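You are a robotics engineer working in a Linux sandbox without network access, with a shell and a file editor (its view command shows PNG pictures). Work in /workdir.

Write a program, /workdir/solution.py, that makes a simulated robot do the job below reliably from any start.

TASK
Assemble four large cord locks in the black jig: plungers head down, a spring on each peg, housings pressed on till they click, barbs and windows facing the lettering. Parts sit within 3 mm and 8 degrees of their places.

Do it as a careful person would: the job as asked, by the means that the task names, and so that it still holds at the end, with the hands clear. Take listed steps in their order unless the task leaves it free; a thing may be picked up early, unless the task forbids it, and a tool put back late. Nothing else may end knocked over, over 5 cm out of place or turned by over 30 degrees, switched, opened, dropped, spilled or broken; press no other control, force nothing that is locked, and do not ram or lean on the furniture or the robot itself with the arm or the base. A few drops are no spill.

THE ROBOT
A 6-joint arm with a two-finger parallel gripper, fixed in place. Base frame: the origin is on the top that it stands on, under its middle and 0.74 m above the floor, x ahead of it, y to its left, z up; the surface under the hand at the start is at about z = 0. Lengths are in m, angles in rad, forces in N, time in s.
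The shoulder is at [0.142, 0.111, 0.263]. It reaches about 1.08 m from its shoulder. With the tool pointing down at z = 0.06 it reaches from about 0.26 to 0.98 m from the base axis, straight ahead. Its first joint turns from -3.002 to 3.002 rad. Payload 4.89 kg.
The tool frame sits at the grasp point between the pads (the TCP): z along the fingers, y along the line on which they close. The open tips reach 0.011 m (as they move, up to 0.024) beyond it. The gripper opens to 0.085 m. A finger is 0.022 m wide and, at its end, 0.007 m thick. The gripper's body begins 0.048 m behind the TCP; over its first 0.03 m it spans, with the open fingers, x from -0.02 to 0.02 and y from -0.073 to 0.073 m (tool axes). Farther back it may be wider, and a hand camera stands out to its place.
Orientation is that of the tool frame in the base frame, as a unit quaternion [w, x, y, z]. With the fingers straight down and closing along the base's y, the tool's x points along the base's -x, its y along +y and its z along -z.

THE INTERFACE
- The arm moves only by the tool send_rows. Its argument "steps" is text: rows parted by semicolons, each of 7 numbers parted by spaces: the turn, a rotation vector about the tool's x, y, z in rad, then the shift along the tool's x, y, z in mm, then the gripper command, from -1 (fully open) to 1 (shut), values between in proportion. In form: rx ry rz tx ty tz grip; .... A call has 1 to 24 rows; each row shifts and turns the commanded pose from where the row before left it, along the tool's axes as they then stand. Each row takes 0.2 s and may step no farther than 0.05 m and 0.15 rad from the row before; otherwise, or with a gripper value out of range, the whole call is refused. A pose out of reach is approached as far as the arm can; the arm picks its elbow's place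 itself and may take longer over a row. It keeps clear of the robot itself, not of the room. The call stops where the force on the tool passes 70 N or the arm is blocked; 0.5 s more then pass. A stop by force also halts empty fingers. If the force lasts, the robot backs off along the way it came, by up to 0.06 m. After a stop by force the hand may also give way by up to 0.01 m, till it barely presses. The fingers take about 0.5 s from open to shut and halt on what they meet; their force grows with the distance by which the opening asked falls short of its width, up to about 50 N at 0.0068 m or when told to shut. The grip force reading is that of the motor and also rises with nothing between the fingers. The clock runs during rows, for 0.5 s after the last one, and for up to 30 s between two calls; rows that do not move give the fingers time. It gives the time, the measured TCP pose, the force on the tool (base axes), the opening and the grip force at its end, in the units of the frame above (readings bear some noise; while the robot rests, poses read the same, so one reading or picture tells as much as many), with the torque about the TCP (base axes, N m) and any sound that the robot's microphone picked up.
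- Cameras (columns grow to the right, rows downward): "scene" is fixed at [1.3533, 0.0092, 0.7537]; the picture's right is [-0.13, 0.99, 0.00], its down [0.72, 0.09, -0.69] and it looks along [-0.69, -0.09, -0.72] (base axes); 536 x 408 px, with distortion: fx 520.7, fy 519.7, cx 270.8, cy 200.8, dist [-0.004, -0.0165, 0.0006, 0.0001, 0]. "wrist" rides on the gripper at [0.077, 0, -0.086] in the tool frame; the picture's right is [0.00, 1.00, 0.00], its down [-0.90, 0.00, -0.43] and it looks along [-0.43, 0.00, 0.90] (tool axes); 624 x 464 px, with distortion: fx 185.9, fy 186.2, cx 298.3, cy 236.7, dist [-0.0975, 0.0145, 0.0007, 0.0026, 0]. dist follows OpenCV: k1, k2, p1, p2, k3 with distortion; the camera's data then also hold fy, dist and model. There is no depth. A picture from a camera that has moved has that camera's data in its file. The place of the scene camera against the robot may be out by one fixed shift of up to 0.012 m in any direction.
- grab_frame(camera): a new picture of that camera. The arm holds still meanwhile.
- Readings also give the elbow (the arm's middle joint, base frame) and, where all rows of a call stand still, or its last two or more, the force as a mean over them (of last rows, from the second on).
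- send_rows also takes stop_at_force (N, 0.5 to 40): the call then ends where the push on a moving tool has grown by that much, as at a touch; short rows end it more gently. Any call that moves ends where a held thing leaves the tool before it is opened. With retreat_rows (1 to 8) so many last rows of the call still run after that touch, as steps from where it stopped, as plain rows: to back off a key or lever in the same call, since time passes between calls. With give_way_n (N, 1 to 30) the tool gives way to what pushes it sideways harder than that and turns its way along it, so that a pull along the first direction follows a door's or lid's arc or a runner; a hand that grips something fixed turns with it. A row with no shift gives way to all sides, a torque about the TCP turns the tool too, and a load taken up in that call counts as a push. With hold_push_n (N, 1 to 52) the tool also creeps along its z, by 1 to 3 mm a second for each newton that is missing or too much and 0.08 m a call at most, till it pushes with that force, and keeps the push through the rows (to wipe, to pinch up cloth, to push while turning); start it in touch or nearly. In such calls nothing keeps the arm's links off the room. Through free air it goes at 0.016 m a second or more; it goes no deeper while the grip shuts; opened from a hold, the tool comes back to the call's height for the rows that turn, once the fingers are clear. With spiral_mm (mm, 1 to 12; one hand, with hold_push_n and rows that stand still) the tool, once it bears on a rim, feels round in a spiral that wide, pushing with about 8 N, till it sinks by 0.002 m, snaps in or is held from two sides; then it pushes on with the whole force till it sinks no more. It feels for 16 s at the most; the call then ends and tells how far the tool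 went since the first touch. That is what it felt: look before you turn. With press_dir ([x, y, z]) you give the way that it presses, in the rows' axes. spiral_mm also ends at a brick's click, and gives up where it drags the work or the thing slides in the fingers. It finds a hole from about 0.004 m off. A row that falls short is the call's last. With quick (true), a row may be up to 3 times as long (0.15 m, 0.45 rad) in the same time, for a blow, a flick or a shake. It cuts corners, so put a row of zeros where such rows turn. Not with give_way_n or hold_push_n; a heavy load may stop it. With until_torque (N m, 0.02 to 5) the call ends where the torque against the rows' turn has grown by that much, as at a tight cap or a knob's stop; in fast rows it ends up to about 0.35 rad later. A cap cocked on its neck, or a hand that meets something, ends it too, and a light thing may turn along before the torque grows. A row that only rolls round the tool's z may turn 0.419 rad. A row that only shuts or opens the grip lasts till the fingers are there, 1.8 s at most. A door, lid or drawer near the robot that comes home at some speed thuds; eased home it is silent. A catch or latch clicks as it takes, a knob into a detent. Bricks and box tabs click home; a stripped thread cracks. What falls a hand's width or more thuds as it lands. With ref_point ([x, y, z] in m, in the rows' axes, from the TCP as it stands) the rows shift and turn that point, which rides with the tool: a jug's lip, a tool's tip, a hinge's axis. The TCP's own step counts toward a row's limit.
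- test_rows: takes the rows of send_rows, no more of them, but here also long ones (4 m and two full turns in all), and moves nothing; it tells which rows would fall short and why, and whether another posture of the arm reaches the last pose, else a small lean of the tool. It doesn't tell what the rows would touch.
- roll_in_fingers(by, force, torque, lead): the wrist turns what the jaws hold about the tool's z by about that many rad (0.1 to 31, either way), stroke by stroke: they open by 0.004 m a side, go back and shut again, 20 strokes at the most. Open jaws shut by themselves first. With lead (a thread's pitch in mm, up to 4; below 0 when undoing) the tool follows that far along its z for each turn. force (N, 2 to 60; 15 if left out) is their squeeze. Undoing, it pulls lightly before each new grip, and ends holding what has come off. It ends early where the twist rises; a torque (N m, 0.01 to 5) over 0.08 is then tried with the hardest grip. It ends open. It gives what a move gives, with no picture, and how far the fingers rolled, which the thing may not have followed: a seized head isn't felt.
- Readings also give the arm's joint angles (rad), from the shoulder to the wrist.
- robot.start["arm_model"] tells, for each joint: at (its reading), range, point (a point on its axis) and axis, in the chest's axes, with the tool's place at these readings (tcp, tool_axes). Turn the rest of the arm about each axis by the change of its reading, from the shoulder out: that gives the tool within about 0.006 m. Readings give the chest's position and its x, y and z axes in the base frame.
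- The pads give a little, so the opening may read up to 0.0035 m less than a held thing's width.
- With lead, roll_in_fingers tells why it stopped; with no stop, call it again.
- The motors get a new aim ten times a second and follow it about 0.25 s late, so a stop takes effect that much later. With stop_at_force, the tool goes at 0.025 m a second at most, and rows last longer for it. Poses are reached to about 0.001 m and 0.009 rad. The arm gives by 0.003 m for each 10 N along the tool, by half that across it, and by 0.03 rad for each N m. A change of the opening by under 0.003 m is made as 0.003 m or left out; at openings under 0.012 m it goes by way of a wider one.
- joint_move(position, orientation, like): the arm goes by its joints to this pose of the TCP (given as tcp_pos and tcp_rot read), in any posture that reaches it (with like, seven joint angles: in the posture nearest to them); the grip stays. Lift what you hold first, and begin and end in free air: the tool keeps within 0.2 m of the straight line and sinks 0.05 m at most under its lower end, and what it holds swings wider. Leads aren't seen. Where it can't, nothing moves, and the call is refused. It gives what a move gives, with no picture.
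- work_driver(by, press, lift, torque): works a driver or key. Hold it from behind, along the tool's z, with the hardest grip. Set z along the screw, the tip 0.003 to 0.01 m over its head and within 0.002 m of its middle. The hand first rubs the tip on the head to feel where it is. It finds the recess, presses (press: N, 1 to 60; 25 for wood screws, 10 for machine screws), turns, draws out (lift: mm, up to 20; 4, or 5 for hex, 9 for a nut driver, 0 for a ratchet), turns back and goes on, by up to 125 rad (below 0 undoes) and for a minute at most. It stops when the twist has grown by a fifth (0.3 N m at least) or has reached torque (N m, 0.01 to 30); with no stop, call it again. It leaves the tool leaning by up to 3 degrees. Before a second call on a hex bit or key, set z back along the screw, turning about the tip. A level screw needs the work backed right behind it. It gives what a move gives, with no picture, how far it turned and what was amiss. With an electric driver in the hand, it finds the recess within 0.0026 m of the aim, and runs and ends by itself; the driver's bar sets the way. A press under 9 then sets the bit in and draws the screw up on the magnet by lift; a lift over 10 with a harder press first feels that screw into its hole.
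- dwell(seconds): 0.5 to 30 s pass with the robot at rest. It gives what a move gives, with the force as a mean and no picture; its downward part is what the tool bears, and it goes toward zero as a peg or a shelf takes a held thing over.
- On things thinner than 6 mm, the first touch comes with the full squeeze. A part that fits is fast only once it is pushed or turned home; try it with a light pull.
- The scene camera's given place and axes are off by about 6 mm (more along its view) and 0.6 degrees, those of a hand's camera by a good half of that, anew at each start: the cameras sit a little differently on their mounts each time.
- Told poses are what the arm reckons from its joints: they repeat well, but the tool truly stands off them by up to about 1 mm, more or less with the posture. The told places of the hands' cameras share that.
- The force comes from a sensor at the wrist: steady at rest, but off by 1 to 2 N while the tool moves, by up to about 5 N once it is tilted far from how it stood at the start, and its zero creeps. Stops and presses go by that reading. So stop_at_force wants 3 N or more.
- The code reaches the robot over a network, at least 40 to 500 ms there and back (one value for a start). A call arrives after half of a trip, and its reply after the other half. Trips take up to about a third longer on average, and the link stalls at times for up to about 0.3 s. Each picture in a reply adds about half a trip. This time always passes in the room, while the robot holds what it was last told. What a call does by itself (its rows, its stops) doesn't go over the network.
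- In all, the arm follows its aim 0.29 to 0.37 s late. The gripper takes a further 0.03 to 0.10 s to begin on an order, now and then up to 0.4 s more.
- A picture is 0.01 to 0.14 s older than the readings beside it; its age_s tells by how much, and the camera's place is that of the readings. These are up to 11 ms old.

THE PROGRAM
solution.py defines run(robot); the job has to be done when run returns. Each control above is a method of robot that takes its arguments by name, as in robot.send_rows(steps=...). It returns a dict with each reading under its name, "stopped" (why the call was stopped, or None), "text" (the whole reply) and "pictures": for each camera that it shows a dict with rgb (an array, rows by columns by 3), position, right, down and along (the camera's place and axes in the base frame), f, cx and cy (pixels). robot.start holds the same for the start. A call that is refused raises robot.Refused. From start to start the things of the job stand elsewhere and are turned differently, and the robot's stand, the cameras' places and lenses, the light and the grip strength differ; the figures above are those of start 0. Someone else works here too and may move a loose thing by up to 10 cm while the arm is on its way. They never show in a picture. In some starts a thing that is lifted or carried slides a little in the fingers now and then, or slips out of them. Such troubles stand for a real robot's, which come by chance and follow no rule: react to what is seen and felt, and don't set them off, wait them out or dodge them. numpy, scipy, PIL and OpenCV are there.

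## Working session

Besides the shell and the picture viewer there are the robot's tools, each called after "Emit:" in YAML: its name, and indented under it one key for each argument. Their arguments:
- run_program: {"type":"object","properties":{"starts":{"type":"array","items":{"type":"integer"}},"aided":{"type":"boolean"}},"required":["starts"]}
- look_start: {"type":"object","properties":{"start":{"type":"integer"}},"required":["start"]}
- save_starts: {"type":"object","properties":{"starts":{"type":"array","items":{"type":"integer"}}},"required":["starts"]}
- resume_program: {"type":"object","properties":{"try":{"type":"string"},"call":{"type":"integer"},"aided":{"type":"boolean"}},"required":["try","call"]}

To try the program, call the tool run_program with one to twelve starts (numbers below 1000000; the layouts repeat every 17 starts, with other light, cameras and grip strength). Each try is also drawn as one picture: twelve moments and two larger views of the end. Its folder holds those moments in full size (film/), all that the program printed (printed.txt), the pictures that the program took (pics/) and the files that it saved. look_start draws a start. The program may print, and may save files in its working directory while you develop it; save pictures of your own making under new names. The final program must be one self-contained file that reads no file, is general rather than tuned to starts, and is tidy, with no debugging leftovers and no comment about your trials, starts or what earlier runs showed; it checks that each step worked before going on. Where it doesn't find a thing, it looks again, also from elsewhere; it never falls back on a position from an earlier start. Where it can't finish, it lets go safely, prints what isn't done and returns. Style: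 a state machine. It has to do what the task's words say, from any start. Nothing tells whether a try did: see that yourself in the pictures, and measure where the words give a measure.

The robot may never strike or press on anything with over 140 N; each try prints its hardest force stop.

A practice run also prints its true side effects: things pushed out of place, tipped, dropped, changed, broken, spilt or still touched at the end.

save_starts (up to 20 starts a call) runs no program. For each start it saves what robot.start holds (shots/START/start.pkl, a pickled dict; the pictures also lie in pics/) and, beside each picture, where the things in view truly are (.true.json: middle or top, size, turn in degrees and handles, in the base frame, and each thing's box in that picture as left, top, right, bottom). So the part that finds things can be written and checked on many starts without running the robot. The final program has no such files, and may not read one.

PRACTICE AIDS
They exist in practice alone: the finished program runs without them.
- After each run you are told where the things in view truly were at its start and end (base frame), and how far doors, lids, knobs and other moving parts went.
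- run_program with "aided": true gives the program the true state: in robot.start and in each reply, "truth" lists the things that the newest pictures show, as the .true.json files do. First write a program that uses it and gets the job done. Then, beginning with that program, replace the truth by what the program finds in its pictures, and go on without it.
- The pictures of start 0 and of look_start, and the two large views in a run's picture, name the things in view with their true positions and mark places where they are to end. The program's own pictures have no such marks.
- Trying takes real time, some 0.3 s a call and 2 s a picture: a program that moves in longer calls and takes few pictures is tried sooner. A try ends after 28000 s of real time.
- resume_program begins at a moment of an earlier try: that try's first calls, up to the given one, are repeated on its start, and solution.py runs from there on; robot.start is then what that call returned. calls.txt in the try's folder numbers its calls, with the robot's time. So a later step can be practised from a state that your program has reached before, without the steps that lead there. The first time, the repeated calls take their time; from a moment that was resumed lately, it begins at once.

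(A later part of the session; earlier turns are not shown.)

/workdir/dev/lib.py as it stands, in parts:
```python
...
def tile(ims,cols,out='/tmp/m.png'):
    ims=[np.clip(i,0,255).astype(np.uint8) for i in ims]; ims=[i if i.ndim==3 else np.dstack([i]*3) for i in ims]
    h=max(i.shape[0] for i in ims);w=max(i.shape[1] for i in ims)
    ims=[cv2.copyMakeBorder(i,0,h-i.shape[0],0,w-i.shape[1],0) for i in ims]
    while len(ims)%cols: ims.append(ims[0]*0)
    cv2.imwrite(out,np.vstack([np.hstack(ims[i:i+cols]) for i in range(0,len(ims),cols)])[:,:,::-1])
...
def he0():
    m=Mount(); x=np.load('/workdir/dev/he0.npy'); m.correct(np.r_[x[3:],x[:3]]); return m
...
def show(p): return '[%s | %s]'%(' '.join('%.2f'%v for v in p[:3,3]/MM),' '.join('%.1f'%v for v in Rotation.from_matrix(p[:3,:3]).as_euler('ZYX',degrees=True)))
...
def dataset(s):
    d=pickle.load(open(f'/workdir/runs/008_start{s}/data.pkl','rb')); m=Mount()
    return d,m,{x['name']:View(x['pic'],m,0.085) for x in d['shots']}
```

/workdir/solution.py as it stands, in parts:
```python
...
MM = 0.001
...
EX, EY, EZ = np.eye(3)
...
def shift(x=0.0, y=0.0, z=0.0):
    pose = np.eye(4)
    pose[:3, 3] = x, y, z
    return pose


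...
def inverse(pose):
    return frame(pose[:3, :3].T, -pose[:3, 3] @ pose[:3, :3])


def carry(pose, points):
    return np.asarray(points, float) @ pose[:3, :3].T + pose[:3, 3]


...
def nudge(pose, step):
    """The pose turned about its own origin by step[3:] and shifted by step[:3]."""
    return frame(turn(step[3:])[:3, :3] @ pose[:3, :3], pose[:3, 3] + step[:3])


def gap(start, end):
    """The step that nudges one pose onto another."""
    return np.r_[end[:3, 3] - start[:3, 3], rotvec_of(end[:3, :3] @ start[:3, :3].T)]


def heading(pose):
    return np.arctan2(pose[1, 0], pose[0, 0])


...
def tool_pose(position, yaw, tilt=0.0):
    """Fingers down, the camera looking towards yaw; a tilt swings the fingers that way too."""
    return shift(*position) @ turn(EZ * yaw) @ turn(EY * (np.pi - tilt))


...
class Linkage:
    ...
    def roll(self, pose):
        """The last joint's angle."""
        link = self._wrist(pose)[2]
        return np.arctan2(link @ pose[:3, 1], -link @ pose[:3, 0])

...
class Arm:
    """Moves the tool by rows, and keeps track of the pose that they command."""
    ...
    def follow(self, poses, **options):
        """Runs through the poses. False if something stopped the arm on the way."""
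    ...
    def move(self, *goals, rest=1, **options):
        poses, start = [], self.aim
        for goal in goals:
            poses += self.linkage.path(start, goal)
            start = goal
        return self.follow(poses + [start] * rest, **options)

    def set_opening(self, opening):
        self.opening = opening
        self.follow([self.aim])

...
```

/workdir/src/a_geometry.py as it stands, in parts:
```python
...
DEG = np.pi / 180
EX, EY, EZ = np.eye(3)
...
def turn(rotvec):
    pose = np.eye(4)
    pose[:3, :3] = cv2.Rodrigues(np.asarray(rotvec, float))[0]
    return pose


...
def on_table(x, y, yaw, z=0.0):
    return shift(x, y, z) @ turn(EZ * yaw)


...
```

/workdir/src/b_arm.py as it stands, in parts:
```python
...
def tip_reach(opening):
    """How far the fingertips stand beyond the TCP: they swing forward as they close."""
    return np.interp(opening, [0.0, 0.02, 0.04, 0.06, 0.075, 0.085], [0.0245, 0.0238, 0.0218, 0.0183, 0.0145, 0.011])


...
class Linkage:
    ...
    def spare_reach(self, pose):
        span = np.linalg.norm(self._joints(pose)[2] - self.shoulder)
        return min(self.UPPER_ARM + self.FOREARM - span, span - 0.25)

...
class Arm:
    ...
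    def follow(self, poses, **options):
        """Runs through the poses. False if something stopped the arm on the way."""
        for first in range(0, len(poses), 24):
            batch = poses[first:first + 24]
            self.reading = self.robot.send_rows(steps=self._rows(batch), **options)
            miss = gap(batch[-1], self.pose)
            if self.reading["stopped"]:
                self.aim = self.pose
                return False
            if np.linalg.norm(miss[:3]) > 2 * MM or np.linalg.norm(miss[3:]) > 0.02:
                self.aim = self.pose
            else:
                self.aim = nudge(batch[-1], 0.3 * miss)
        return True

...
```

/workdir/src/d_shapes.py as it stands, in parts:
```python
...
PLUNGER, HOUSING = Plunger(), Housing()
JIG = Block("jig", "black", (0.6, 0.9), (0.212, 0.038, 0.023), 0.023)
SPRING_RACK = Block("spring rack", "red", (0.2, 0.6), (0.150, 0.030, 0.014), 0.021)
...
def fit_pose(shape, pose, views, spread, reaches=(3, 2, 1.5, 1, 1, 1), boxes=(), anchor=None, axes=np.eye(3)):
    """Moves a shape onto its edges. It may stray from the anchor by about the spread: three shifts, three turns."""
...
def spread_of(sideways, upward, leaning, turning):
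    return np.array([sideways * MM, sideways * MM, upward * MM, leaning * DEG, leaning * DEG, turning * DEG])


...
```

View /workdir/start0/pics/000_scene.png

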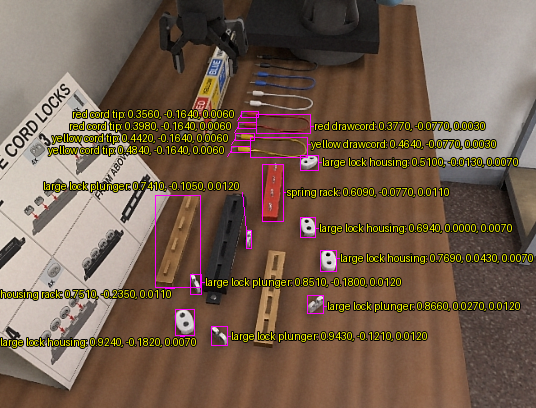

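```bash
cd /workdir && cat > /tmp/a.py <<'E'
exec(open('/workdir/dev/lib.py').read())
d,m,V=dataset(0)
tile([V[k].rgb for k in ('s0','s1','s2','s3','c0','c1')],3)
for t in d['truth']: print(t)
E
python /tmp/a.py | cut -c1-260 | head -40
```

```text
{'name': 'large lock plunger', 'centre': [0.851, -0.18, 0.012], 'size': [0.032, 0.006, 0.025], 'yaw': -144.0, 'tilt': 0, 'foot_top_z': [0.0, 0.025]}
{'name': 'large lock plunger', 'centre': [0.866, 0.027, 0.012], 'size': [0.032, 0.006, 0.025], 'yaw': -42.0, 'tilt': 0, 'foot_top_z': [0.0, 0.025]}
{'name': 'large lock plunger', 'centre': [0.741, -0.105, 0.012], 'size': [0.032, 0.006, 0.025], 'yaw': 2.0, 'tilt': 0, 'foot_top_z': [0.0, 0.025]}
{'name': 'large lock plunger', 'centre': [0.943, -0.121, 0.012], 'size': [0.032, 0.006, 0.025], 'yaw': -125.0, 'tilt': 0, 'foot_top_z': [0.0, 0.025]}
{'name': 'large lock housing', 'centre': [0.769, 0.043, 0.007], 'size': [0.043, 0.014, 0.028], 'yaw': 9.0, 'tilt': 90, 'foot_top_z': [0.0, 0.014]}
{'name': 'large lock housing', 'centre': [0.694, 0.0, 0.007], 'size': [0.043, 0.014, 0.028], 'yaw': -161.0, 'tilt': 90, 'foot_top_z': [0.0, 0.014]}
{'name': 'large lock housing', 'centre': [0.924, -0.182, 0.007], 'size': [0.043, 0.014, 0.028], 'yaw': -148.0, 'tilt': 90, 'foot_top_z': [0.0, 0.014]}
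{'name': 'large lock housing', 'centre': [0.51, -0.013, 0.007], 'size': [0.043, 0.014, 0.028], 'yaw': 140.0, 'tilt': 90, 'foot_top_z': [0.0, 0.014]}
{'name': 'yellow cord tip', 'centre': [0.484, -0.164, 0.006], 'size': [0.012, 0.012, 0.042], 'yaw': -180.0, 'tilt': 90, 'foot_top_z': [0.0, 0.012]}
{'name': 'yellow cord tip', 'centre': [0.442, -0.164, 0.006], 'size': [0.012, 0.012, 0.042], 'yaw': -180.0, 'tilt': 90, 'foot_top_z': [0.0, 0.012]}
{'name': 'spring rack', 'centre': [0.609, -0.077, 0.011], 'size': [0.15, 0.03, 0.021], 'yaw': -178.0, 'tilt': 0, 'foot_top_z': [0.0, 0.021]}
{'name': 'yellow drawcord', 'centre': [0.464, -0.077, 0.003], 'corners': [[0.442, -0.144, 0.006], [0.484, -0.144, 0.006], [0.483, -0.028, 0.002], [0.447, -0.03, 0.002]], 'top_z': 0.006}
{'name': 'red cord tip', 'centre': [0.398, -0.164, 0.006], 'size': [0.012, 0.012, 0.042], 'yaw': -180.0, 'tilt': 90, 'foot_top_z': [0.0, 0.012]}
{'name': 'housing rack', 'centre': [0.751, -0.235, 0.011], 'size': [0.21, 0.03, 0.021], 'yaw': -180.0, 'tilt': 0, 'foot_top_z': [0.0, 0.021]}
{'name': 'red cord tip', 'centre': [0.356, -0.164, 0.006], 'size': [0.012, 0.012, 0.042], 'yaw': -180.0, 'tilt': 90, 'foot_top_z': [0.0, 0.012]}
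{'name': 'red drawcord', 'centre': [0.377, -0.077, 0.003], 'corners': [[0.356, -0.144, 0.006], [0.398, -0.144, 0.006], [0.39, -0.027, 0.002], [0.358, -0.028, 0.002]], 'top_z': 0.006}
{'name': 'plunger rack', 'centre': [0.856, -0.05, 0.007], 'size': [0.184, 0.03, 0.014], 'yaw': -180.0, 'tilt': 0, 'foot_top_z': [0.0, 0.014]}
{'name': 'large lock spring', 'centre': [0.666, -0.075, 0.023], 'size': [0.005, 0.004, 0.018], 'yaw': -178.0, 'tilt': 0, 'foot_top_z': [0.014, 0.032]}
{'name': 'large lock spring', 'centre': [0.628, -0.077, 0.023], 'size': [0.005, 0.004, 0.018], 'yaw': -178.0, 'tilt': 0, 'foot_top_z': [0.014, 0.032]}
{'name': 'large lock spring', 'centre': [0.59, -0.078, 0.023], 'size': [0.005, 0.004, 0.018], 'yaw': -178.0, 'tilt': 0, 'foot_top_z': [0.014, 0.032]}
{'name': 'large lock spring', 'centre': [0.552, -0.08, 0.023], 'size': [0.005, 0.004, 0.018], 'yaw': -178.0, 'tilt': 0, 'foot_top_z': [0.014, 0.032]}
{'name': 'leaflet', 'centre': [0.839, -0.397, 0.133], 'size': [0.42, 0.193, 0.265], 'yaw': 174.0, 'tilt': 0, 'foot_top_z': [0.0, 0.265]}
```

View /tmp/m.png

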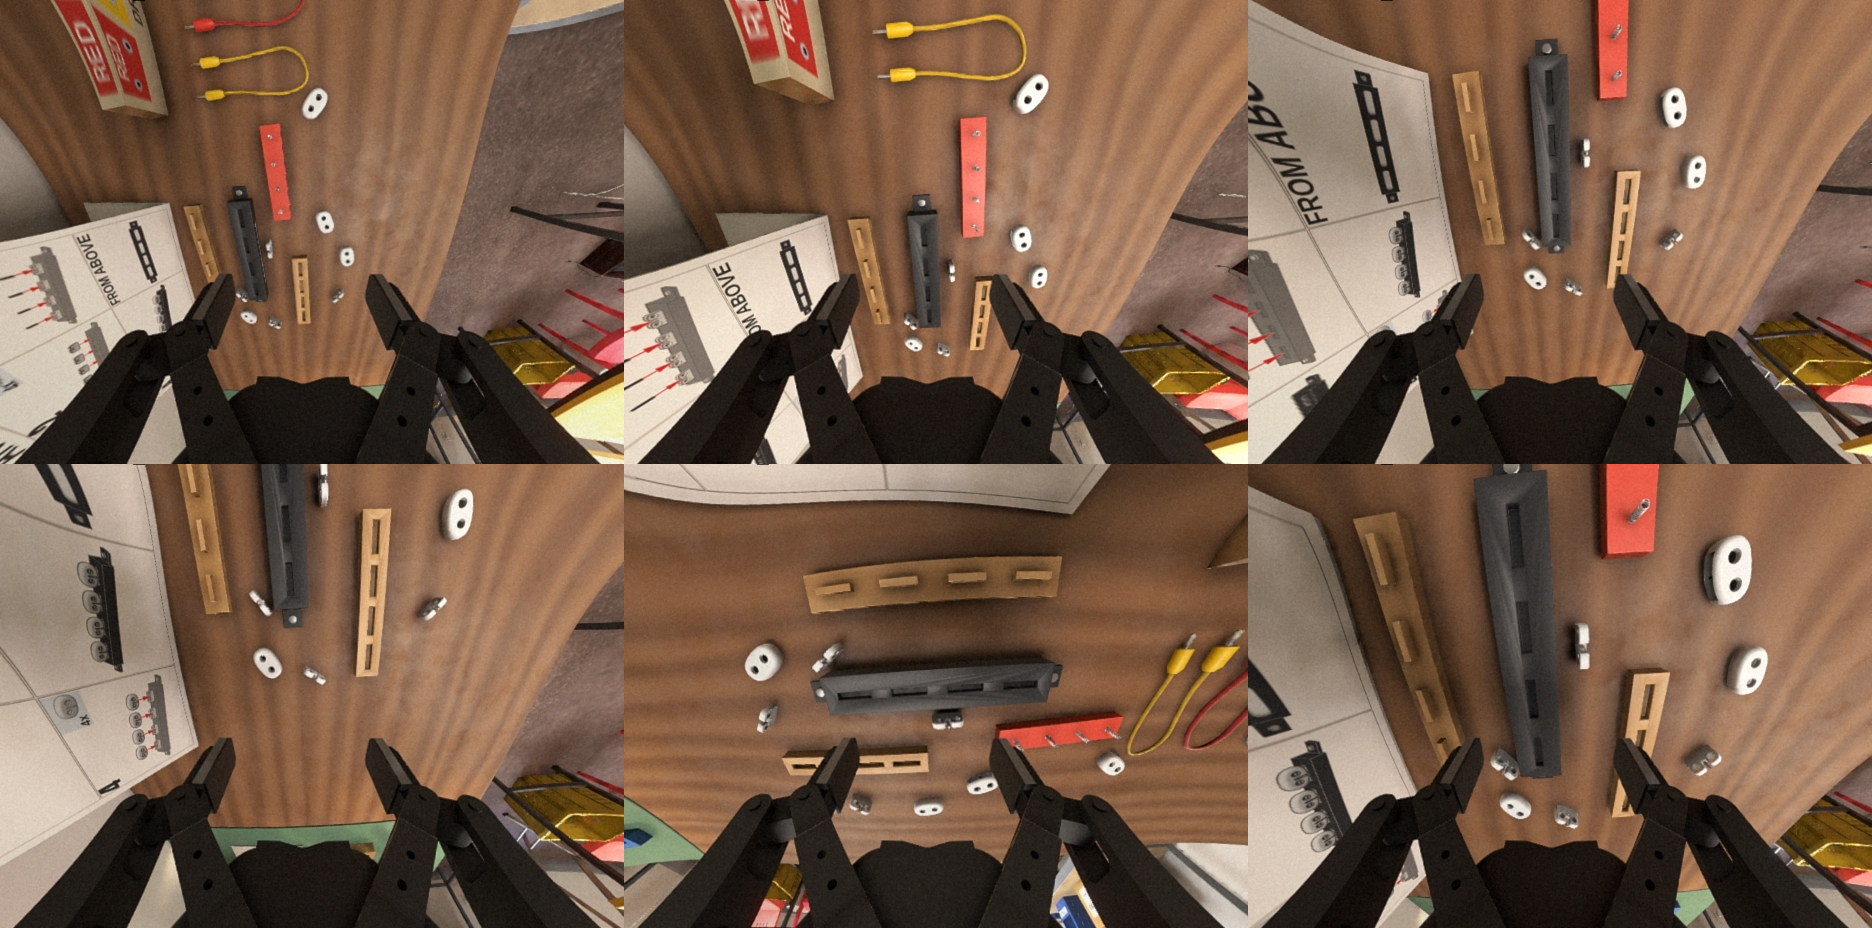

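```bash
cd /workdir && cat > /tmp/a.py <<'E'
exec(open('/workdir/dev/lib.py').read())
d,m,V=dataset(0)
m.offset=he0().offset
views=[V[k] for k in V if k[0]=='c']+[V['s2'],V['s1']]
f=fit_pose(JIG,on_table(.7517,-.1445,np.pi),views,spread_of(5,3,1,2))
print(show(f.pose),f.agreement)
for t in d['truth']:
    if 'plunger' in t['name'] and 'lock' in t['name']:
        f=fit_pose(PLUNGER,on_table(*t['centre'][:2],t['yaw']*DEG),list(V.values()),spread_of(3,1,1,5))
        print(t['centre'],t['yaw'],show(f.pose),f.agreement)
    if 'lock housing' in t['name']:
        p=on_table(*t['centre'][:2],t['yaw']*DEG,0.007)@turn(EX*np.pi/2)
        f=fit_pose(HOUSING,p,list(V.values()),spread_of(3,1,3,5))
        print(t['centre'],t['yaw'],show(f.pose),f.agreement)
E
python /tmp/a.py; ls runs; cat runs/008_start0/calls.txt | head; python - <<'E'
import pickle
d=pickle.load(open('/workdir/shots/0/start.pkl','rb'))
print(d['text'][:3000])
E
```

```text
[751.20 -144.02 0.40 | 179.9 0.1 -0.2] 0.5652777204463246
[0.851, -0.18, 0.012] -144.0 [851.05 -180.24 0.00 | -144.5 -0.1 0.2] 0.6466736562343197
[0.866, 0.027, 0.012] -42.0 [865.59 27.54 0.36 | -42.2 -0.1 0.4] 0.5711295224184372
[0.741, -0.105, 0.012] 2.0 [741.37 -104.88 0.09 | 2.2 0.1 -0.2] 0.6825334061946324
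[0.943, -0.121, 0.012] -125.0 [943.65 -120.10 0.14 | -125.0 0.3 -0.1] 0.7515741846442627
[0.769, 0.043, 0.007] 9.0 [768.85 43.39 7.20 | 8.8 -0.4 92.7] 0.7506402604493436
[0.694, 0.0, 0.007] -161.0 [693.97 0.33 7.28 | -160.8 -0.2 87.7] 0.8055930622529939
[0.924, -0.182, 0.007] -148.0 [924.22 -181.45 7.23 | -146.1 1.4 92.2] 0.8350984123582952
[0.51, -0.013, 0.007] 140.0 [509.80 -12.31 6.93 | 139.8 -0.2 89.1] 0.8505108223583878
002_start1
003_start0
004_start0
005_start0
006_start0
007_start0
008_start0
008_start1
008_start11
008_start13
008_start14
008_start15
008_start3
008_start6
008_start9
1 3.8 s send_rows
2 5.9 s send_rows
3 6.0 s grab_frame
4 7.8 s send_rows
5 7.9 s grab_frame
6 9.9 s send_rows
7 9.9 s grab_frame
8 11.8 s send_rows
9 11.8 s grab_frame
10 13.7 s send_rows
t: 0.0
tcp_pos: [0.5635, -0.203, 0.2561]
tcp_rot: [0.0, 0.0, 1.0, 0.0]
contact_force: [0.0, 0.0, 0.0]
moment: [0.0, 0.0, 0.0]
gripper_width: 0.0853
grasp_force: 0.0
joint angles: [-0.632, 0.19, 0.0, 1.864, 2.054, 1.571, -0.632]
elbow: [0.1279, -0.0421, 0.68]
chest position: [-0.0011, 0.0001, 0.2628]
chest axes: [[1.0, 0.0004, 0.0], [-0.0004, 1.0, 0.0], [0.0, 0.0, 1.0]]
```

```bash
cd /workdir && cat > dev/xh.py <<'E'

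import pickle
np.set_printoptions(precision=2,suppress=True,linewidth=160)
class X:
    def __init__(s,robot):
        s.robot=robot; s.arm=Arm(robot); s.out=[]
    def rep(s,tag):
        r=s.arm.reading
        print(tag,'p',np.array(r['tcp_pos'])/MM,'F',r['contact_force'],'M',r['moment'],'w %.1f'%(r['gripper_width']/MM),'g',r['grasp_force'],r['stopped'] or '', ' '.join(l for l in r['text'].split('\n') if 'sound' in l.lower() or 'click' in l.lower() or 'spiral' in l.lower()))
    def shot(s,name):
        r=s.robot.grab_frame(camera='wrist')
        s.out.append(dict(name=name,pic=r['pictures']['wrist'],read={k:v for k,v in s.arm.reading.items() if k not in('truth','pictures','text')},truth=r.get('truth')))
        return r.get('truth')
    def save(s): pickle.dump(s.out,open('data.pkl','wb'))
    def precise(s,goal,back=4*MM,tol=0.25*MM):
        arm=s.arm; corr=np.zeros(6)
        for k in range(4):
            arm.move(nudge(goal,corr+np.r_[0,0,back,0,0,0]),nudge(goal,corr),rest=2)
            e=gap(arm.pose,goal)
            if np.linalg.norm(e[:2])<tol: break
            corr[:2]+=e[:2]
        print('  precise',k,e[:3]/MM,e[3:]/DEG)
        return corr
    def down(s,dist,force=4,step=2*MM,**kw):
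        arm=s.arm; n=int(np.ceil(dist/step))
        return arm.follow([shift(0,0,-dist*(i+1)/n)@arm.aim for i in range(n)],stop_at_force=force,**kw)
    def up(s,d): return s.arm.move(shift(0,0,d)@s.arm.aim)
    def truth(s,name,near,T):
        c=[t for t in T or [] if name in t['name'] and np.linalg.norm(np.subtract(t['centre'][:2],near[:2]))<0.03]
        for t in c: print('   truth',t['name'],t['centre'],t['yaw'],t['tilt'],t['foot_top_z'])
JIG0=on_table(.7512,-.1440,179.9*DEG)
def slot(i): return JIG0@shift((-78+52*i)*MM,0,0)
E
cat > dev/e6.py <<'E'
def run(robot):
    x=X(robot); arm=x.arm
    arm.opening=0
    arm.move(tool_pose([.80,.10,.15],np.pi)); arm.move(tool_pose([.80,.10,.035],np.pi)); x.rep('above')
    x.down(.02); x.rep('table closed'); x.up(.01); x.down(.02,3,1*MM); x.rep('table closed2'); x.up(.01)
    for op in (.01,.02,.045,.06,.085):
        arm.set_opening(op); x.down(.03,3,1.5*MM); x.rep('table %g'%op); x.up(.02)
    x.up(.06); arm.set_opening(0)
    arm.move(tool_pose(carry(JIG0,[0,0,.09]),np.pi)); arm.move(tool_pose(carry(JIG0,[0,0,.055]),np.pi))
    x.down(.02,3,1*MM); x.rep('jig top'); x.up(.04)
    P=on_table(.8656,.0275,-42.2*DEG)
    arm.opening=.02
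    yaw=(-42.2+180)*DEG
    arm.move(tool_pose(carry(P,[0,0,.10]),yaw)); x.precise(tool_pose(carry(P,[0,0,.06]),yaw)); x.shot('pre')
    arm.move(shift(0,0,-.06+.024+.014)@arm.aim); x.rep('at'); x.shot('at')
    arm.set_opening(0); x.rep('closed'); x.shot('closed')
    held=inverse(arm.pose)@P
    x.up(.05); x.rep('lift'); x.truth('lock plunger',P[:3,3],x.shot('lift'))
    goal=slot(0)@shift(0,0,.028)@inverse(held)
    print(heading(goal)/DEG, arm.linkage.roll(goal))
    goal=tool_pose(goal[:3,3],np.arctan2(-goal[1,0],-goal[0,0]))
    print(arm.linkage.roll(goal))
    arm.move(shift(0,0,.02)@goal); x.precise(goal); x.rep('over'); x.truth('lock plunger',goal[:3,3],x.shot('over'))
    x.down(.025,5,1*MM); x.rep('in'); x.truth('lock plunger',goal[:3,3],x.shot('in'))
    arm.set_opening(.02); x.rep('open'); x.up(.03); x.truth('lock plunger',goal[:3,3],x.shot('after'))
    x.save()
E
cat src/*.py dev/xh.py dev/e6.py > solution.py
```

```text
(no output)
```

Emit:
run_program:
  starts: [0]
  aided: true

```text
start 0: the program ran to its end; ended at 97 s after 49 calls; force stops 0; side effects: none; picture: runs/009_start0/film.png
truly, at the start (base frame, m): large lock plunger middle [0.851, -0.18, 0.012], turned -144.0 degrees; large lock plunger middle [0.866, 0.027, 0.012], turned -42.0 degrees; large lock plunger middle [0.741, -0.105, 0.012], turned 2.0 degrees; large lock plunger middle [0.943, -0.121, 0.012], turned -125.0 degrees; large lock housing middle [0.769, 0.043, 0.007], turned 9.0 degrees; large lock housing middle [0.694, 0.0, 0.007], turned -161.0 degrees; large lock housing middle [0.924, -0.182, 0.007], turned -148.0 degrees; large lock housing middle [0.51, -0.013, 0.007], turned 140.0 degrees; yellow cord tip middle [0.484, -0.164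, 0.006], turned -180.0 degrees; yellow cord tip middle [0.442, -0.164, 0.006], turned -180.0 degrees; spring rack middle [0.609, -0.077, 0.011], turned -178.0 degrees; yellow drawcord middle [0.464, -0.077, 0.003]; red cord tip middle [0.398, -0.164, 0.006], turned -180.0 degrees; housing rack middle [0.751, -0.235, 0.011], turned -180.0 degrees; red cord tip middle [0.356, -0.164, 0.006], turned -180.0 degrees; red drawcord middle [0.377, -0.077, 0.003]
truly, at the end (base frame, m): large lock plunger middle [0.851, -0.18, 0.012], turned -144.0 degrees; large lock spring middle [0.666, -0.075, 0.023], turned -178.0 degrees; large lock plunger middle [0.829, -0.144, 0.028], turned -180.0 degrees; large lock plunger middle [0.741, -0.105, 0.012], turned 2.0 degrees; large lock plunger middle [0.943, -0.121, 0.012], turned -125.0 degrees; large lock housing middle [0.769, 0.043, 0.007], turned 9.0 degrees; large lock housing middle [0.694, 0.0, 0.007], turned -161.0 degrees; large lock housing middle [0.924, -0.182, 0.007], turned -148.0 degrees; large lock housing middle [0.51, -0.013, 0.007], turned 140.0 degrees; plunger rack middle [0.856, -0.05, 0.007], turned -180.0 degrees; housing rack middle [0.751, -0.235, 0.011], turned -180.0 degrees; spring rack middle [0.609, -0.077, 0.011], turned -178.0 degrees; leaflet middle [0.839, -0.397, 0.133], turned 174.0 degrees; yellow cord tip middle [0.484, -0.164, 0.006], turned -180.0 degrees; yellow drawcord middle [0.464, -0.077, 0.003]; yellow cord tip middle [0.442, -0.164, 0.006], turned -180.0 degrees
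 F [0.4, 0.4, 0.7] M [-0.05, 0.03, 0.02] w 10.1 g 0.1 stopped in row 16: the force on the tool changed by as much as was asked; the commanded pose now lies on the row's line, as far along as the tool got 
table 0.02 p [799.4  97.7  24.3] F [0.8, -0.4, 0.7] M [0.06, 0.07, 0.01] w 20.2 g 0.1 stopped in row 16: the force on the tool changed by as much as was asked; the commanded pose now lies on the row's line, as far along as the tool got 
table 0.045 p [799.4  97.6  22. ] F [0.5, 0.0, 0.5] M [-0.02, 0.02, 0.02] w 44.6 g 0.1 stopped in row 17: the force on the tool changed by as much as was asked; the commanded pose now lies on the row's line, as far along as the tool got 
table 0.06 p [799.4  97.8  19.4] F [0.5, -0.5, 0.4] M [0.07, 0.03, 0.04] w 60.1 g 0.5 stopped in row 18: the force on the tool changed by as much as was asked; the commanded pose now lies on the row's line, as far along as the tool got 
table 0.085 p [799.6  98.3  11.6] F [-0.3, -0.3, 0.9] M [0.07, -0.04, 0.0] w 85.0 g 0.7 stopped in row 20: the force on the tool changed by as much as was asked; the commanded pose now lies on the row's line, as far along as the tool got 
jig top p [ 751.2 -144.2   46.2] F [0.2, -0.1, 0.6] M [0.02, 0.02, 0.01] w 0.0 g 39.3 stopped in row 11: the force on the tool changed by as much as was asked; the commanded pose now lies on the row's line, as far along as the tool got 
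  precise 3 [-0.1  0.4  0.2] [-0.19 -0.17 -0.  ]
at p [866.1  26.8  37.8] F [0.4, 0.0, 0.0] M [0.01, 0.04, 0.02] w 20.2 g 0.2  
closed p [866.2  26.8  37.8] F [0.0, -0.2, -0.1] M [0.03, -0.01, 0.02] w 6.5 g 49.3  
lift p [865.7  27.   88.1] F [0.9, -0.9, -0.4] M [0.15, 0.11, 0.0] w 6.5 g 49.2  
   truth large lock plunger [0.865, 0.027, 0.063] -42.0 1 [0.05, 0.075]
179.90162982233278 -0.3558471996546096
-0.35548926226199523
  precise 0 [-0.11 -0.02  0.  ] [-0.11  0.34 -0.21]
over p [ 828.4 -144.    65.8] F [0.8, -0.6, -0.2] M [0.1, 0.11, 0.01] w 6.5 g 49.2  
   truth large lock plunger [0.829, -0.144, 0.041] -180.0 1 [0.028, 0.053]
in p [ 828.6 -144.6   53.4] F [1.1, -1.4, 1.1] M [0.09, 0.07, 0.01] w 6.5 g 49.0 stopped in row 16: the force on the tool changed by as much as was asked; the commanded pose now lies on the row's line, as far along as the tool got 
   truth large lock plunger [0.829, -0.144, 0.028] -180.0 0 [0.016, 0.041]
open p [ 828.5 -144.6   53.4] F [0.6, -0.8, 0.3] M [0.12, 0.08, 0.01] w 20.2 g 0.0  
   truth large lock plunger [0.829, -0.144, 0.028] -180.0 0 [0.016, 0.041]
```

```bash
cd /workdir && head -5 runs/009_start0/printed.txt | cut -c1-150; cat >> dev/lib.py <<'E'
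def shots(run):
    return {x['name']:x for x in pickle.load(open(glob.glob(f'/workdir/runs/{run}*/data.pkl')[0],'rb'))}
def crop(x,c=(298,290),r=70,sc=4):
    im=x['pic']['rgb'] if isinstance(x,dict) else x
    im=np.asarray(im)[max(c[1]-r,0):c[1]+r,max(c[0]-r,0):c[0]+r]
    return cv2.resize(im,None,fx=sc,fy=sc,interpolation=cv2.INTER_CUBIC)
E
cat > /tmp/a.py <<'E'
exec(open('/workdir/dev/lib.py').read())
S=shots('009')
tile([crop(S[k],(298,270),60,4) for k in S],4)
E
python /tmp/a.py
```

```text
above p [799.1  97.2  63.7] F [0.0, -0.1, 0.1] M [0.04, 0.0, 0.0] w 0.0 g 37.1  
table closed p [799.1  97.2  44.6] F [0.2, -0.7, -0.1] M [0.12, 0.02, 0.01] w 0.0 g 36.7  
table closed2 p [799.3  97.   34.6] F [0.1, -0.5, -0.3] M [0.08, 0.0, 0.03] w 0.0 g 37.7  
table 0.01 p [799.2  97.3  24.5] F [0.4, 0.4, 0.7] M [-0.05, 0.03, 0.02] w 10.1 g 0.1 stopped in row 16: the force on the tool changed by as much as w
table 0.02 p [799.4  97.7  24.3] F [0.8, -0.4, 0.7] M [0.06, 0.07, 0.01] w 20.2 g 0.1 stopped in row 16: the force on the tool changed by as much as w
```

View /tmp/m.png

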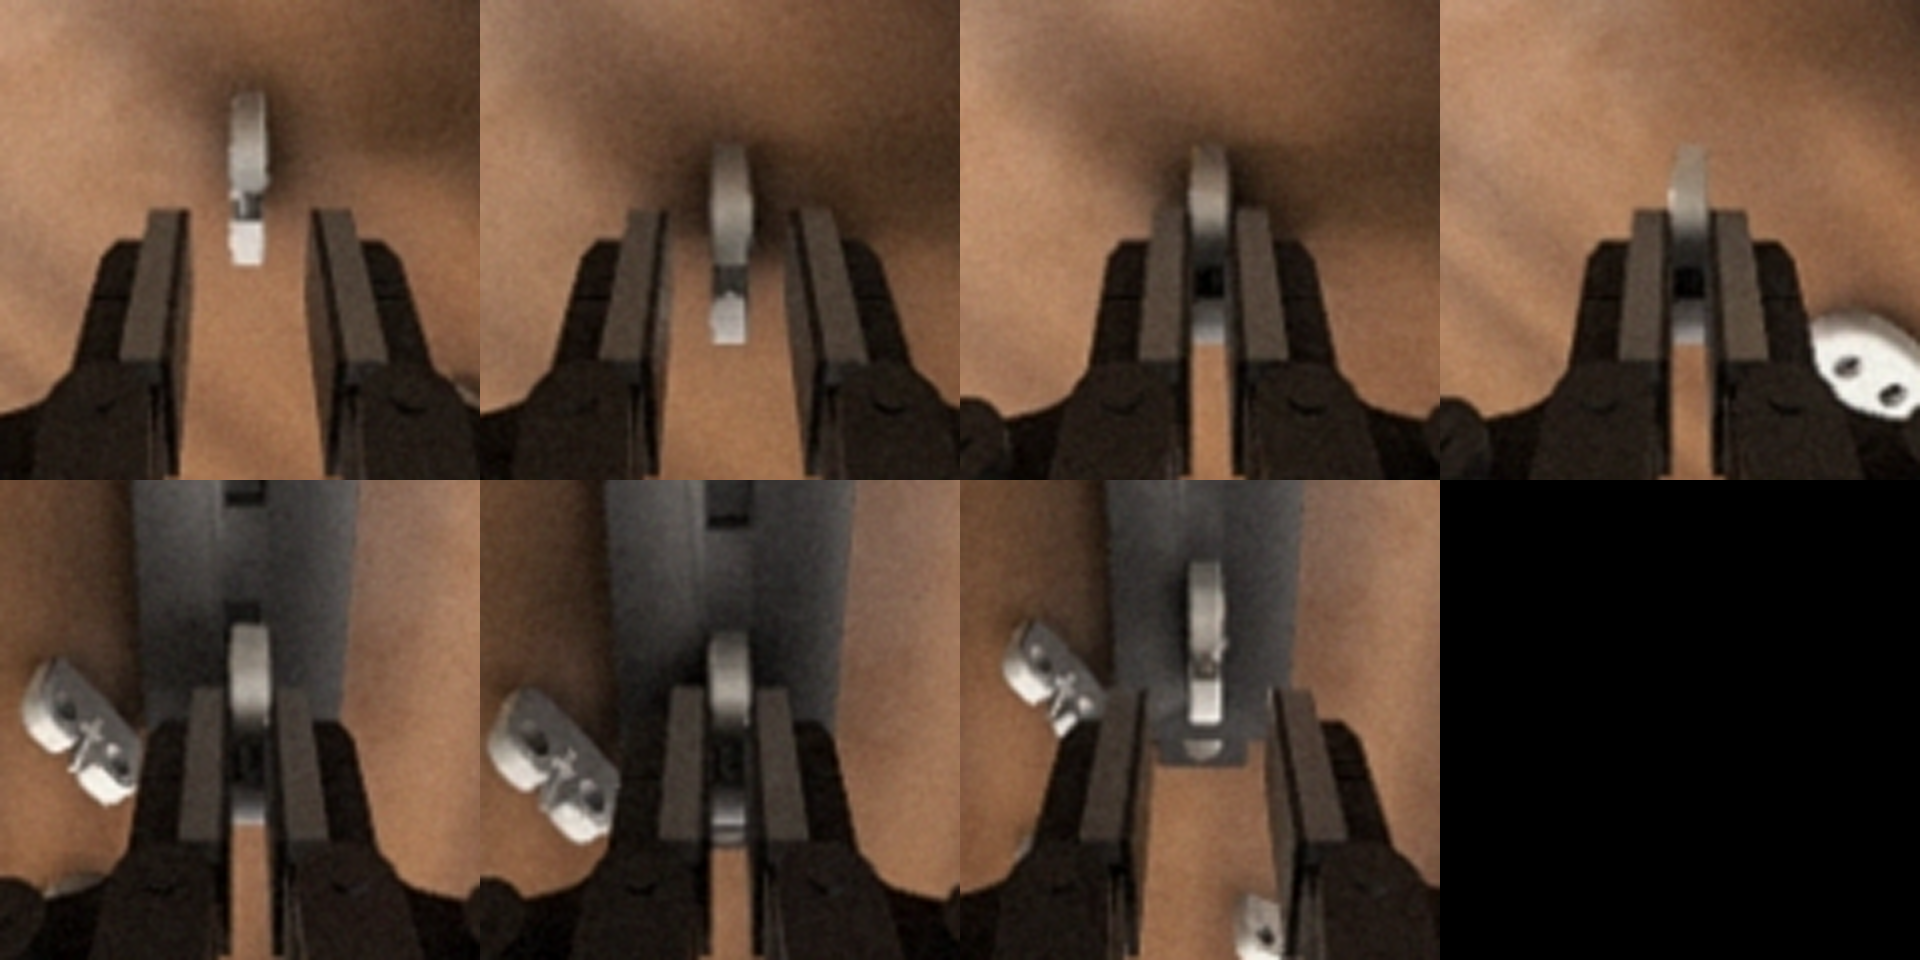

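```bash
cd /workdir && head -5 runs/009_start0/calls.txt; cat > dev/e7.py <<'E'
def run(robot):
    x=X(robot); arm=x.arm
    orig=robot.send_rows
    class R:
        start=robot.start; Refused=robot.Refused
        def send_rows(s,**k):
            r=orig(**k); print(len(k['steps'].split(';')),'rows ->',r['t'],np.array(r['tcp_pos'])/MM,r['tcp_rot'],r['stopped'],[l for l in r['text'].split('\n') if ':' not in l[:18]]); return r
    arm.robot=R()
    arm.opening=0
    arm.move(tool_pose([.80,.10,.15],np.pi)); print(show4(arm.aim)); arm.move(tool_pose([.80,.10,.035],np.pi)); print(show4(arm.aim))
    arm.move(tool_pose([.80,.10,.15],np.pi)); print(show4(arm.aim))
    arm.move(tool_pose([.60,-.10,.15],0)); print(show4(arm.aim))
    arm.move(tool_pose([.60,-.10,.1],0)); print(show4(arm.aim))
def show4(p): return p[:3,3]/MM
E
cat src/*.py dev/xh.py dev/e7.py > solution.py
```

```text
1 5.5 s send_rows
2 9.2 s send_rows
3 10.6 s send_rows
4 13.4 s send_rows
5 14.5 s send_rows
```

Emit:
run_program:
  starts: [0]

```text
start 0: the program ran to its end; ended at 21 s after 7 calls; force stops 0; side effects: none; picture: runs/010_start0/film.png
truly, at the start (base frame, m): large lock plunger middle [0.851, -0.18, 0.012], turned -144.0 degrees; large lock plunger middle [0.866, 0.027, 0.012], turned -42.0 degrees; large lock plunger middle [0.741, -0.105, 0.012], turned 2.0 degrees; large lock plunger middle [0.943, -0.121, 0.012], turned -125.0 degrees; large lock housing middle [0.769, 0.043, 0.007], turned 9.0 degrees; large lock housing middle [0.694, 0.0, 0.007], turned -161.0 degrees; large lock housing middle [0.924, -0.182, 0.007], turned -148.0 degrees; large lock housing middle [0.51, -0.013, 0.007], turned 140.0 degrees; yellow cord tip middle [0.484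, -0.164, 0.006], turned -180.0 degrees; yellow cord tip middle [0.442, -0.164, 0.006], turned -180.0 degrees; spring rack middle [0.609, -0.077, 0.011], turned -178.0 degrees; yellow drawcord middle [0.464, -0.077, 0.003]; red cord tip middle [0.398, -0.164, 0.006], turned -180.0 degrees; housing rack middle [0.751, -0.235, 0.011], turned -180.0 degrees; red cord tip middle [0.356, -0.164, 0.006], turned -180.0 degrees; red drawcord middle [0.377, -0.077, 0.003]
truly, at the end (base frame, m): large lock plunger middle [0.851, -0.18, 0.012], turned -144.0 degrees; large lock plunger middle [0.866, 0.027, 0.012], turned -42.0 degrees; large lock spring middle [0.628, -0.077, 0.023], turned -178.0 degrees; large lock plunger middle [0.741, -0.105, 0.012], turned 2.0 degrees; large lock spring middle [0.59, -0.078, 0.023], turned -178.0 degrees; large lock plunger middle [0.943, -0.121, 0.012], turned -125.0 degrees; large lock spring middle [0.552, -0.08, 0.023], turned -178.0 degrees; large lock housing middle [0.769, 0.043, 0.007], turned 9.0 degrees; large lock housing middle [0.694, 0.0, 0.007], turned -161.0 degrees; large lock housing middle [0.924, -0.182, 0.007], turned -148.0 degrees; large lock housing middle [0.51, -0.013, 0.007], turned 140.0 degrees; spring rack middle [0.609, -0.077, 0.011], turned -178.0 degrees; yellow cord tip middle [0.484, -0.164, 0.006], turned -180.0 degrees; yellow drawcord middle [0.464, -0.077, 0.003]; yellow cord tip middle [0.442, -0.164, 0.006], turned -180.0 degrees; housing rack middle [0.751, -0.235, 0.011], turned -180.0 degrees
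24 rows -> 6.5 [730.6  10.  181.5] [0.002, 0.887, 0.463, -0.001] None ["joints allow a turn about the tool's z of: [1.047, -5.061]"]
11 rows -> 9.2 [798.5  96.7 151.3] [0.0, 1.0, 0.017, -0.001] None ['out of reach, approached as far as the arm can: row 10 (row 10: joint 6 at its end (1 is at the shoulder); short by 0.004 m and 0.035 rad)', "joints allow a turn about the tool's z of: [0.0, -6.109]"]
[798.5  96.7 151.3]
4 rows -> 10.4 [799.6  96.8  84. ] [-0.004, 1.0, 0.012, 0.0] None ['out of reach, approached as far as the arm can: row 2 (row 2: joint 6 at its end (1 is at the shoulder); short by 0.01 m and 0.017 rad)', "joints allow a turn about the tool's z of: [0.0, -6.109]"]
[799.6  96.8  84. ]
3 rows -> 11.6 [799.4  96.7 138.8] [-0.004, 1.0, 0.012, 0.0] None ['out of reach, approached as far as the arm can: row 2 (row 2: joint 6 at its end (1 is at the shoulder); short by 0.011 m and 0.017 rad)', "joints allow a turn about the tool's z of: [0.0, -6.109]"]
[799.4  96.7 138.8]
24 rows -> 17.1 [640.8 -61.2 147.2] [0.001, 0.297, 0.955, 0.004] None ["joints allow a turn about the tool's z of: [2.793, -3.316]"]
7 rows -> 19.3 [ 600.9 -100.6  149.3] [-0.001, 0.0, 1.0, 0.001] None ["joints allow a turn about the tool's z of: [3.491, -2.618]"]
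[ 600.27 -100.18  149.79]
3 rows -> 20.6 [ 600.4 -100.    99.6] [-0.001, 0.0, 1.0, 0.001] None ["joints allow a turn about the tool's z of: [3.491, -2.618]"]
[ 600.12 -100.     99.88]
```

```bash
cd /workdir
python - <<'E'
import re
p='/workdir/src/b_arm.py'; s=open(p).read()
s=s.replace('''if self.reading["stopped"]:''','''if self.reading["stopped"] or "out of reach" in self.reading["text"]:''')
s=s.replace("[0.0, 0.02, 0.04, 0.06, 0.075, 0.085], [0.0245, 0.0238, 0.0218, 0.0183, 0.0145, 0.011]","[0.0, 0.02, 0.045, 0.06, 0.075, 0.085], [0.0243, 0.024, 0.0218, 0.019, 0.015, 0.0113]")
open(p,'w').write(s)
p='/workdir/src/d_shapes.py'; s=open(p).read()
s=s.replace("(0.212, 0.038, 0.023), 0.023","(0.212, 0.038, 0.022), 0.022")
open(p,'w').write(s)
p='/workdir/dev/xh.py'; s=open(p).read()
s=s.replace("r['stopped'] or ''","(r['stopped'] or '')[:45]")
open(p,'w').write(s)
E
cat > dev/e8.py <<'E'
def plunger(x,P,i,flip):
    arm=x.arm
    arm.opening=.02
    yaw=heading(P)+flip*np.pi
    arm.move(tool_pose(carry(P,[0,0,.10]),yaw)); x.precise(tool_pose(carry(P,[0,0,.06]),yaw))
    arm.move(shift(0,0,-.06+.024+.014)@arm.aim)
    arm.set_opening(0)
    held=inverse(arm.pose)@P
    x.up(.05)
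    goal=slot(i)@shift(0,0,.028)@inverse(held)
    goal=tool_pose(goal[:3,3],np.arctan2(-goal[1,0],-goal[0,0]))
    arm.move(shift(0,0,.02)@goal); x.precise(goal)
    x.down(.025,5,1*MM); x.rep('in')
    arm.set_opening(.02); x.up(.05)
def run(robot):
    x=X(robot); arm=x.arm
    plunger(x,on_table(.8656,.0275,-42.2*DEG),0,1)
    S=np.array([.666,-.0752,0])
    arm.opening=.014
    arm.move(tool_pose(S+[0,0,.10],0)); x.precise(tool_pose(S+[0,0,.06],0)); x.shot('s_pre')
    arm.move(shift(0,0,-.06+.0242+.024)@arm.aim); x.rep('at'); x.shot('s_at')
    arm.set_opening(0); x.rep('closed'); x.shot('s_closed')
    x.up(.03); x.rep('lift'); x.truth('spring',S,x.shot('s_lift'))
    x.up(.03)
    goal=tool_pose(carry(slot(0),[0,0,.0406+.002+.010+.0242]),0)
    arm.move(shift(0,0,.02)@goal); x.precise(goal); x.rep('over'); x.truth('lock',goal[:3,3],x.shot('s_over'))
    x.down(.016,3,1*MM); x.rep('in'); x.truth('lock',goal[:3,3],x.shot('s_in'))
    arm.set_opening(.014); x.up(.02); x.truth('lock',goal[:3,3],x.shot('s_after'))
    x.up(.08)
    # housing
    H=on_table(.76885,.04339,8.8*DEG,.007)@turn(EX*np.pi/2)
    t1=35*DEG; d=3.5*MM; u=11*MM-(6.3*MM-d*np.cos(t1))/np.sin(t1)
    print('u',u)
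    tool=tool_pose(H[:3,3],98.8*DEG,t1)@shift(-u,0,-(tip_reach(.043)-d))
    arm.opening=.056
    back=lambda p,s: p@shift(0,0,-s)
    arm.move(shift(0,0,.10)@tool,shift(0,0,.03)@tool); x.shot('h_pre'); x.precise(shift(0,0,.004)@tool)
    x.down(.008,3,1*MM); x.rep('touch'); print(tool[:3,3]/MM)
    arm.move(shift(0,0,.004)@tool,tool); x.rep('at'); x.shot('h_at')
    arm.set_opening(0); x.rep('closed'); x.truth('housing',H[:3,3],x.shot('h_closed'))
    held=inverse(arm.pose)@H
    x.up(.06); x.rep('lift'); x.truth('housing',H[:3,3],x.shot('h_lift'))
    stand=on_table(.78,.10,8.8*DEG,.0135)
    stand=stand if (stand@inverse(held))[1,2]<0 else stand@turn(EZ*np.pi)
    goal=stand@inverse(held); print('goal z axis',goal[:3,2],goal[:3,3],arm.linkage.roll(goal),arm.linkage.spare_reach(goal))
    arm.move(shift(0,0,.06)@goal,shift(0,0,.006)@goal); x.truth('housing',stand[:3,3],x.shot('h_over'))
    x.down(.012,3,1*MM); x.rep('stand'); x.truth('housing',stand[:3,3],x.shot('h_stand'))
    arm.move(shift(0,0,.001)@arm.aim)
    arm.set_opening(.056); x.truth('housing',stand[:3,3],x.shot('h_open'))
    x.up(.06); x.truth('housing',stand[:3,3],x.shot('h_up'))
    x.save()
E
cat src/*.py dev/xh.py dev/e8.py > solution.py
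```

```text
(no output)
```

Emit:
run_program:
  starts: [0]
  aided: true

```text
start 0: the program ran to its end; ended at 86 s after 59 calls; force stops 0; side effects: none; picture: runs/011_start0/film.png
truly, at the start (base frame, m): large lock plunger middle [0.851, -0.18, 0.012], turned -144.0 degrees; large lock plunger middle [0.866, 0.027, 0.012], turned -42.0 degrees; large lock plunger middle [0.741, -0.105, 0.012], turned 2.0 degrees; large lock plunger middle [0.943, -0.121, 0.012], turned -125.0 degrees; large lock housing middle [0.769, 0.043, 0.007], turned 9.0 degrees; large lock housing middle [0.694, 0.0, 0.007], turned -161.0 degrees; large lock housing middle [0.924, -0.182, 0.007], turned -148.0 degrees; large lock housing middle [0.51, -0.013, 0.007], turned 140.0 degrees; yellow cord tip middle [0.484, -0.164, 0.006], turned -180.0 degrees; yellow cord tip middle [0.442, -0.164, 0.006], turned -180.0 degrees; spring rack middle [0.609, -0.077, 0.011], turned -178.0 degrees; yellow drawcord middle [0.464, -0.077, 0.003]; red cord tip middle [0.398, -0.164, 0.006], turned -180.0 degrees; housing rack middle [0.751, -0.235, 0.011], turned -180.0 degrees; red cord tip middle [0.356, -0.164, 0.006], turned -180.0 degrees; red drawcord middle [0.377, -0.077, 0.003]
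truly, at the end (base frame, m): large lock plunger middle [0.851, -0.18, 0.012], turned -144.0 degrees; large lock spring middle [0.829, -0.144, 0.039], turned -178.0 degrees; large lock plunger middle [0.829, -0.144, 0.028], turned -180.0 degrees; large lock spring middle [0.628, -0.077, 0.023], turned -178.0 degrees; large lock plunger middle [0.741, -0.105, 0.012], turned 2.0 degrees; large lock spring middle [0.59, -0.078, 0.023], turned -178.0 degrees; large lock plunger middle [0.943, -0.121, 0.012], turned -125.0 degrees; large lock spring middle [0.552, -0.08, 0.023], turned -178.0 degrees; large lock housing middle [0.78, 0.1, 0.014], turned 9.0 degrees; large lock housing middle [0.694, 0.0, 0.007], turned -161.0 degrees; large lock housing middle [0.924, -0.182, 0.007], turned -148.0 degrees; large lock housing middle [0.51, -0.013, 0.007], turned 140.0 degrees; plunger rack middle [0.856, -0.05, 0.007], turned -180.0 degrees; spring rack middle [0.609, -0.077, 0.011], turned -178.0 degrees; housing rack middle [0.751, -0.235, 0.011], turned -180.0 degrees; yellow drawcord middle [0.464, -0.077, 0.003]
  precise 3 [ 0.2 -0.5 -0.2] [ 0.  0. -0.]
  precise 0 [ 0.07 -0.08  0.1 ] [-0.11  0.11 -0.21]
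in p [ 829.2 -144.7   54.3] F [0.6, -1.5, 1.1] M [0.07, 0.05, 0.0] w 6.5 g 49.2 stopped in row 16: the force on the tool chan 
  precise 1 [-0.1  0.1  0.1] [ 0.    0.11 -0.11]
at p [666.  -75.4  48.5] F [0.5, -0.3, 0.7] M [0.05, 0.08, 0.0] w 14.0 g 0.1  
closed p [666.2 -75.4  48.6] F [0.5, -0.6, 0.6] M [0.08, 0.05, 0.02] w 4.3 g 46.7  
lift p [666.6 -75.4  78.4] F [0.4, 0.2, -0.4] M [-0.03, 0.06, 0.0] w 4.3 g 46.6  
   truth large lock spring [0.666, -0.075, 0.053] -178.0 1 [0.044, 0.062]
  precise 3 [ 0.5  -0.44 -0.3 ] [ 0.    0.11 -0.11]
over p [ 828.7 -143.7   77.1] F [1.1, -0.4, 0.0] M [0.08, 0.15, 0.02] w 4.3 g 46.3  
   truth large lock spring [0.828, -0.144, 0.051] -178.0 0 [0.043, 0.06]
   truth large lock plunger [0.829, -0.144, 0.028] -180.0 0 [0.016, 0.041]
in p [ 829.4 -144.    64.7] F [0.6, -0.5, 1.0] M [0.05, 0.06, 0.02] w 4.3 g 46.3 stopped in row 15: the force on the tool chan 
   truth large lock spring [0.829, -0.144, 0.039] -178.0 0 [0.03, 0.048]
   truth large lock plunger [0.829, -0.144, 0.028] -180.0 0 [0.016, 0.041]
   truth large lock spring [0.829, -0.144, 0.039] -178.0 0 [0.03, 0.048]
   truth large lock plunger [0.829, -0.144, 0.028] -180.0 0 [0.016, 0.041]
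u 0.005014803211184482
  precise 3 [0.54 0.28 0.61] [ 0.07 -0.17 -0.1 ]
touch p [769.6  36.8  22.8] F [-1.4, -1.2, 1.4] M [0.09, -0.11, -0.11] w 55.4 g 0.1 stopped in row 8: the force on the tool chang 
[769.84  36.98  25.01]
at p [769.4  36.8  25.1] F [-0.5, -1.3, 0.9] M [0.09, -0.02, -0.06] w 55.4 g 0.0  
closed p [769.4  36.6  25.3] F [-0.3, -1.5, 3.3] M [0.14, 0.08, -0.05] w 43.2 g 48.9  
   truth large lock housing [0.768, 0.043, 0.007] 9.0 90 [0.0, 0.014]
lift p [769.1  36.5  85.4] F [-0.4, -1.2, 0.1] M [0.14, -0.01, -0.07] w 43.2 g 49.1  
   truth large lock housing [0.768, 0.043, 0.067] 9.0 90 [0.06, 0.074]
goal z axis [ 0.13 -0.81 -0.57] [0.78 0.12 0.02] -1.4121546280924306 0.16729043081012107
   truth large lock housing [0.78, 0.1, 0.019] 9.0 0 [0.005, 0.034]
stand p [776.7 118.3  22.1] F [3.9, 0.4, 1.7] M [0.1, 0.28, -0.41] w 43.2 g 49.4 stopped in row 7: the force on the tool chang 
   truth large lock housing [0.78, 0.1, 0.015] 9.0 0 [0.001, 0.029]
   truth large lock housing [0.78, 0.1, 0.014] 9.0 0 [0.0, 0.028]
   truth large lock housing [0.78, 0.1, 0.014] 9.0 0 [0.0, 0.028]
```

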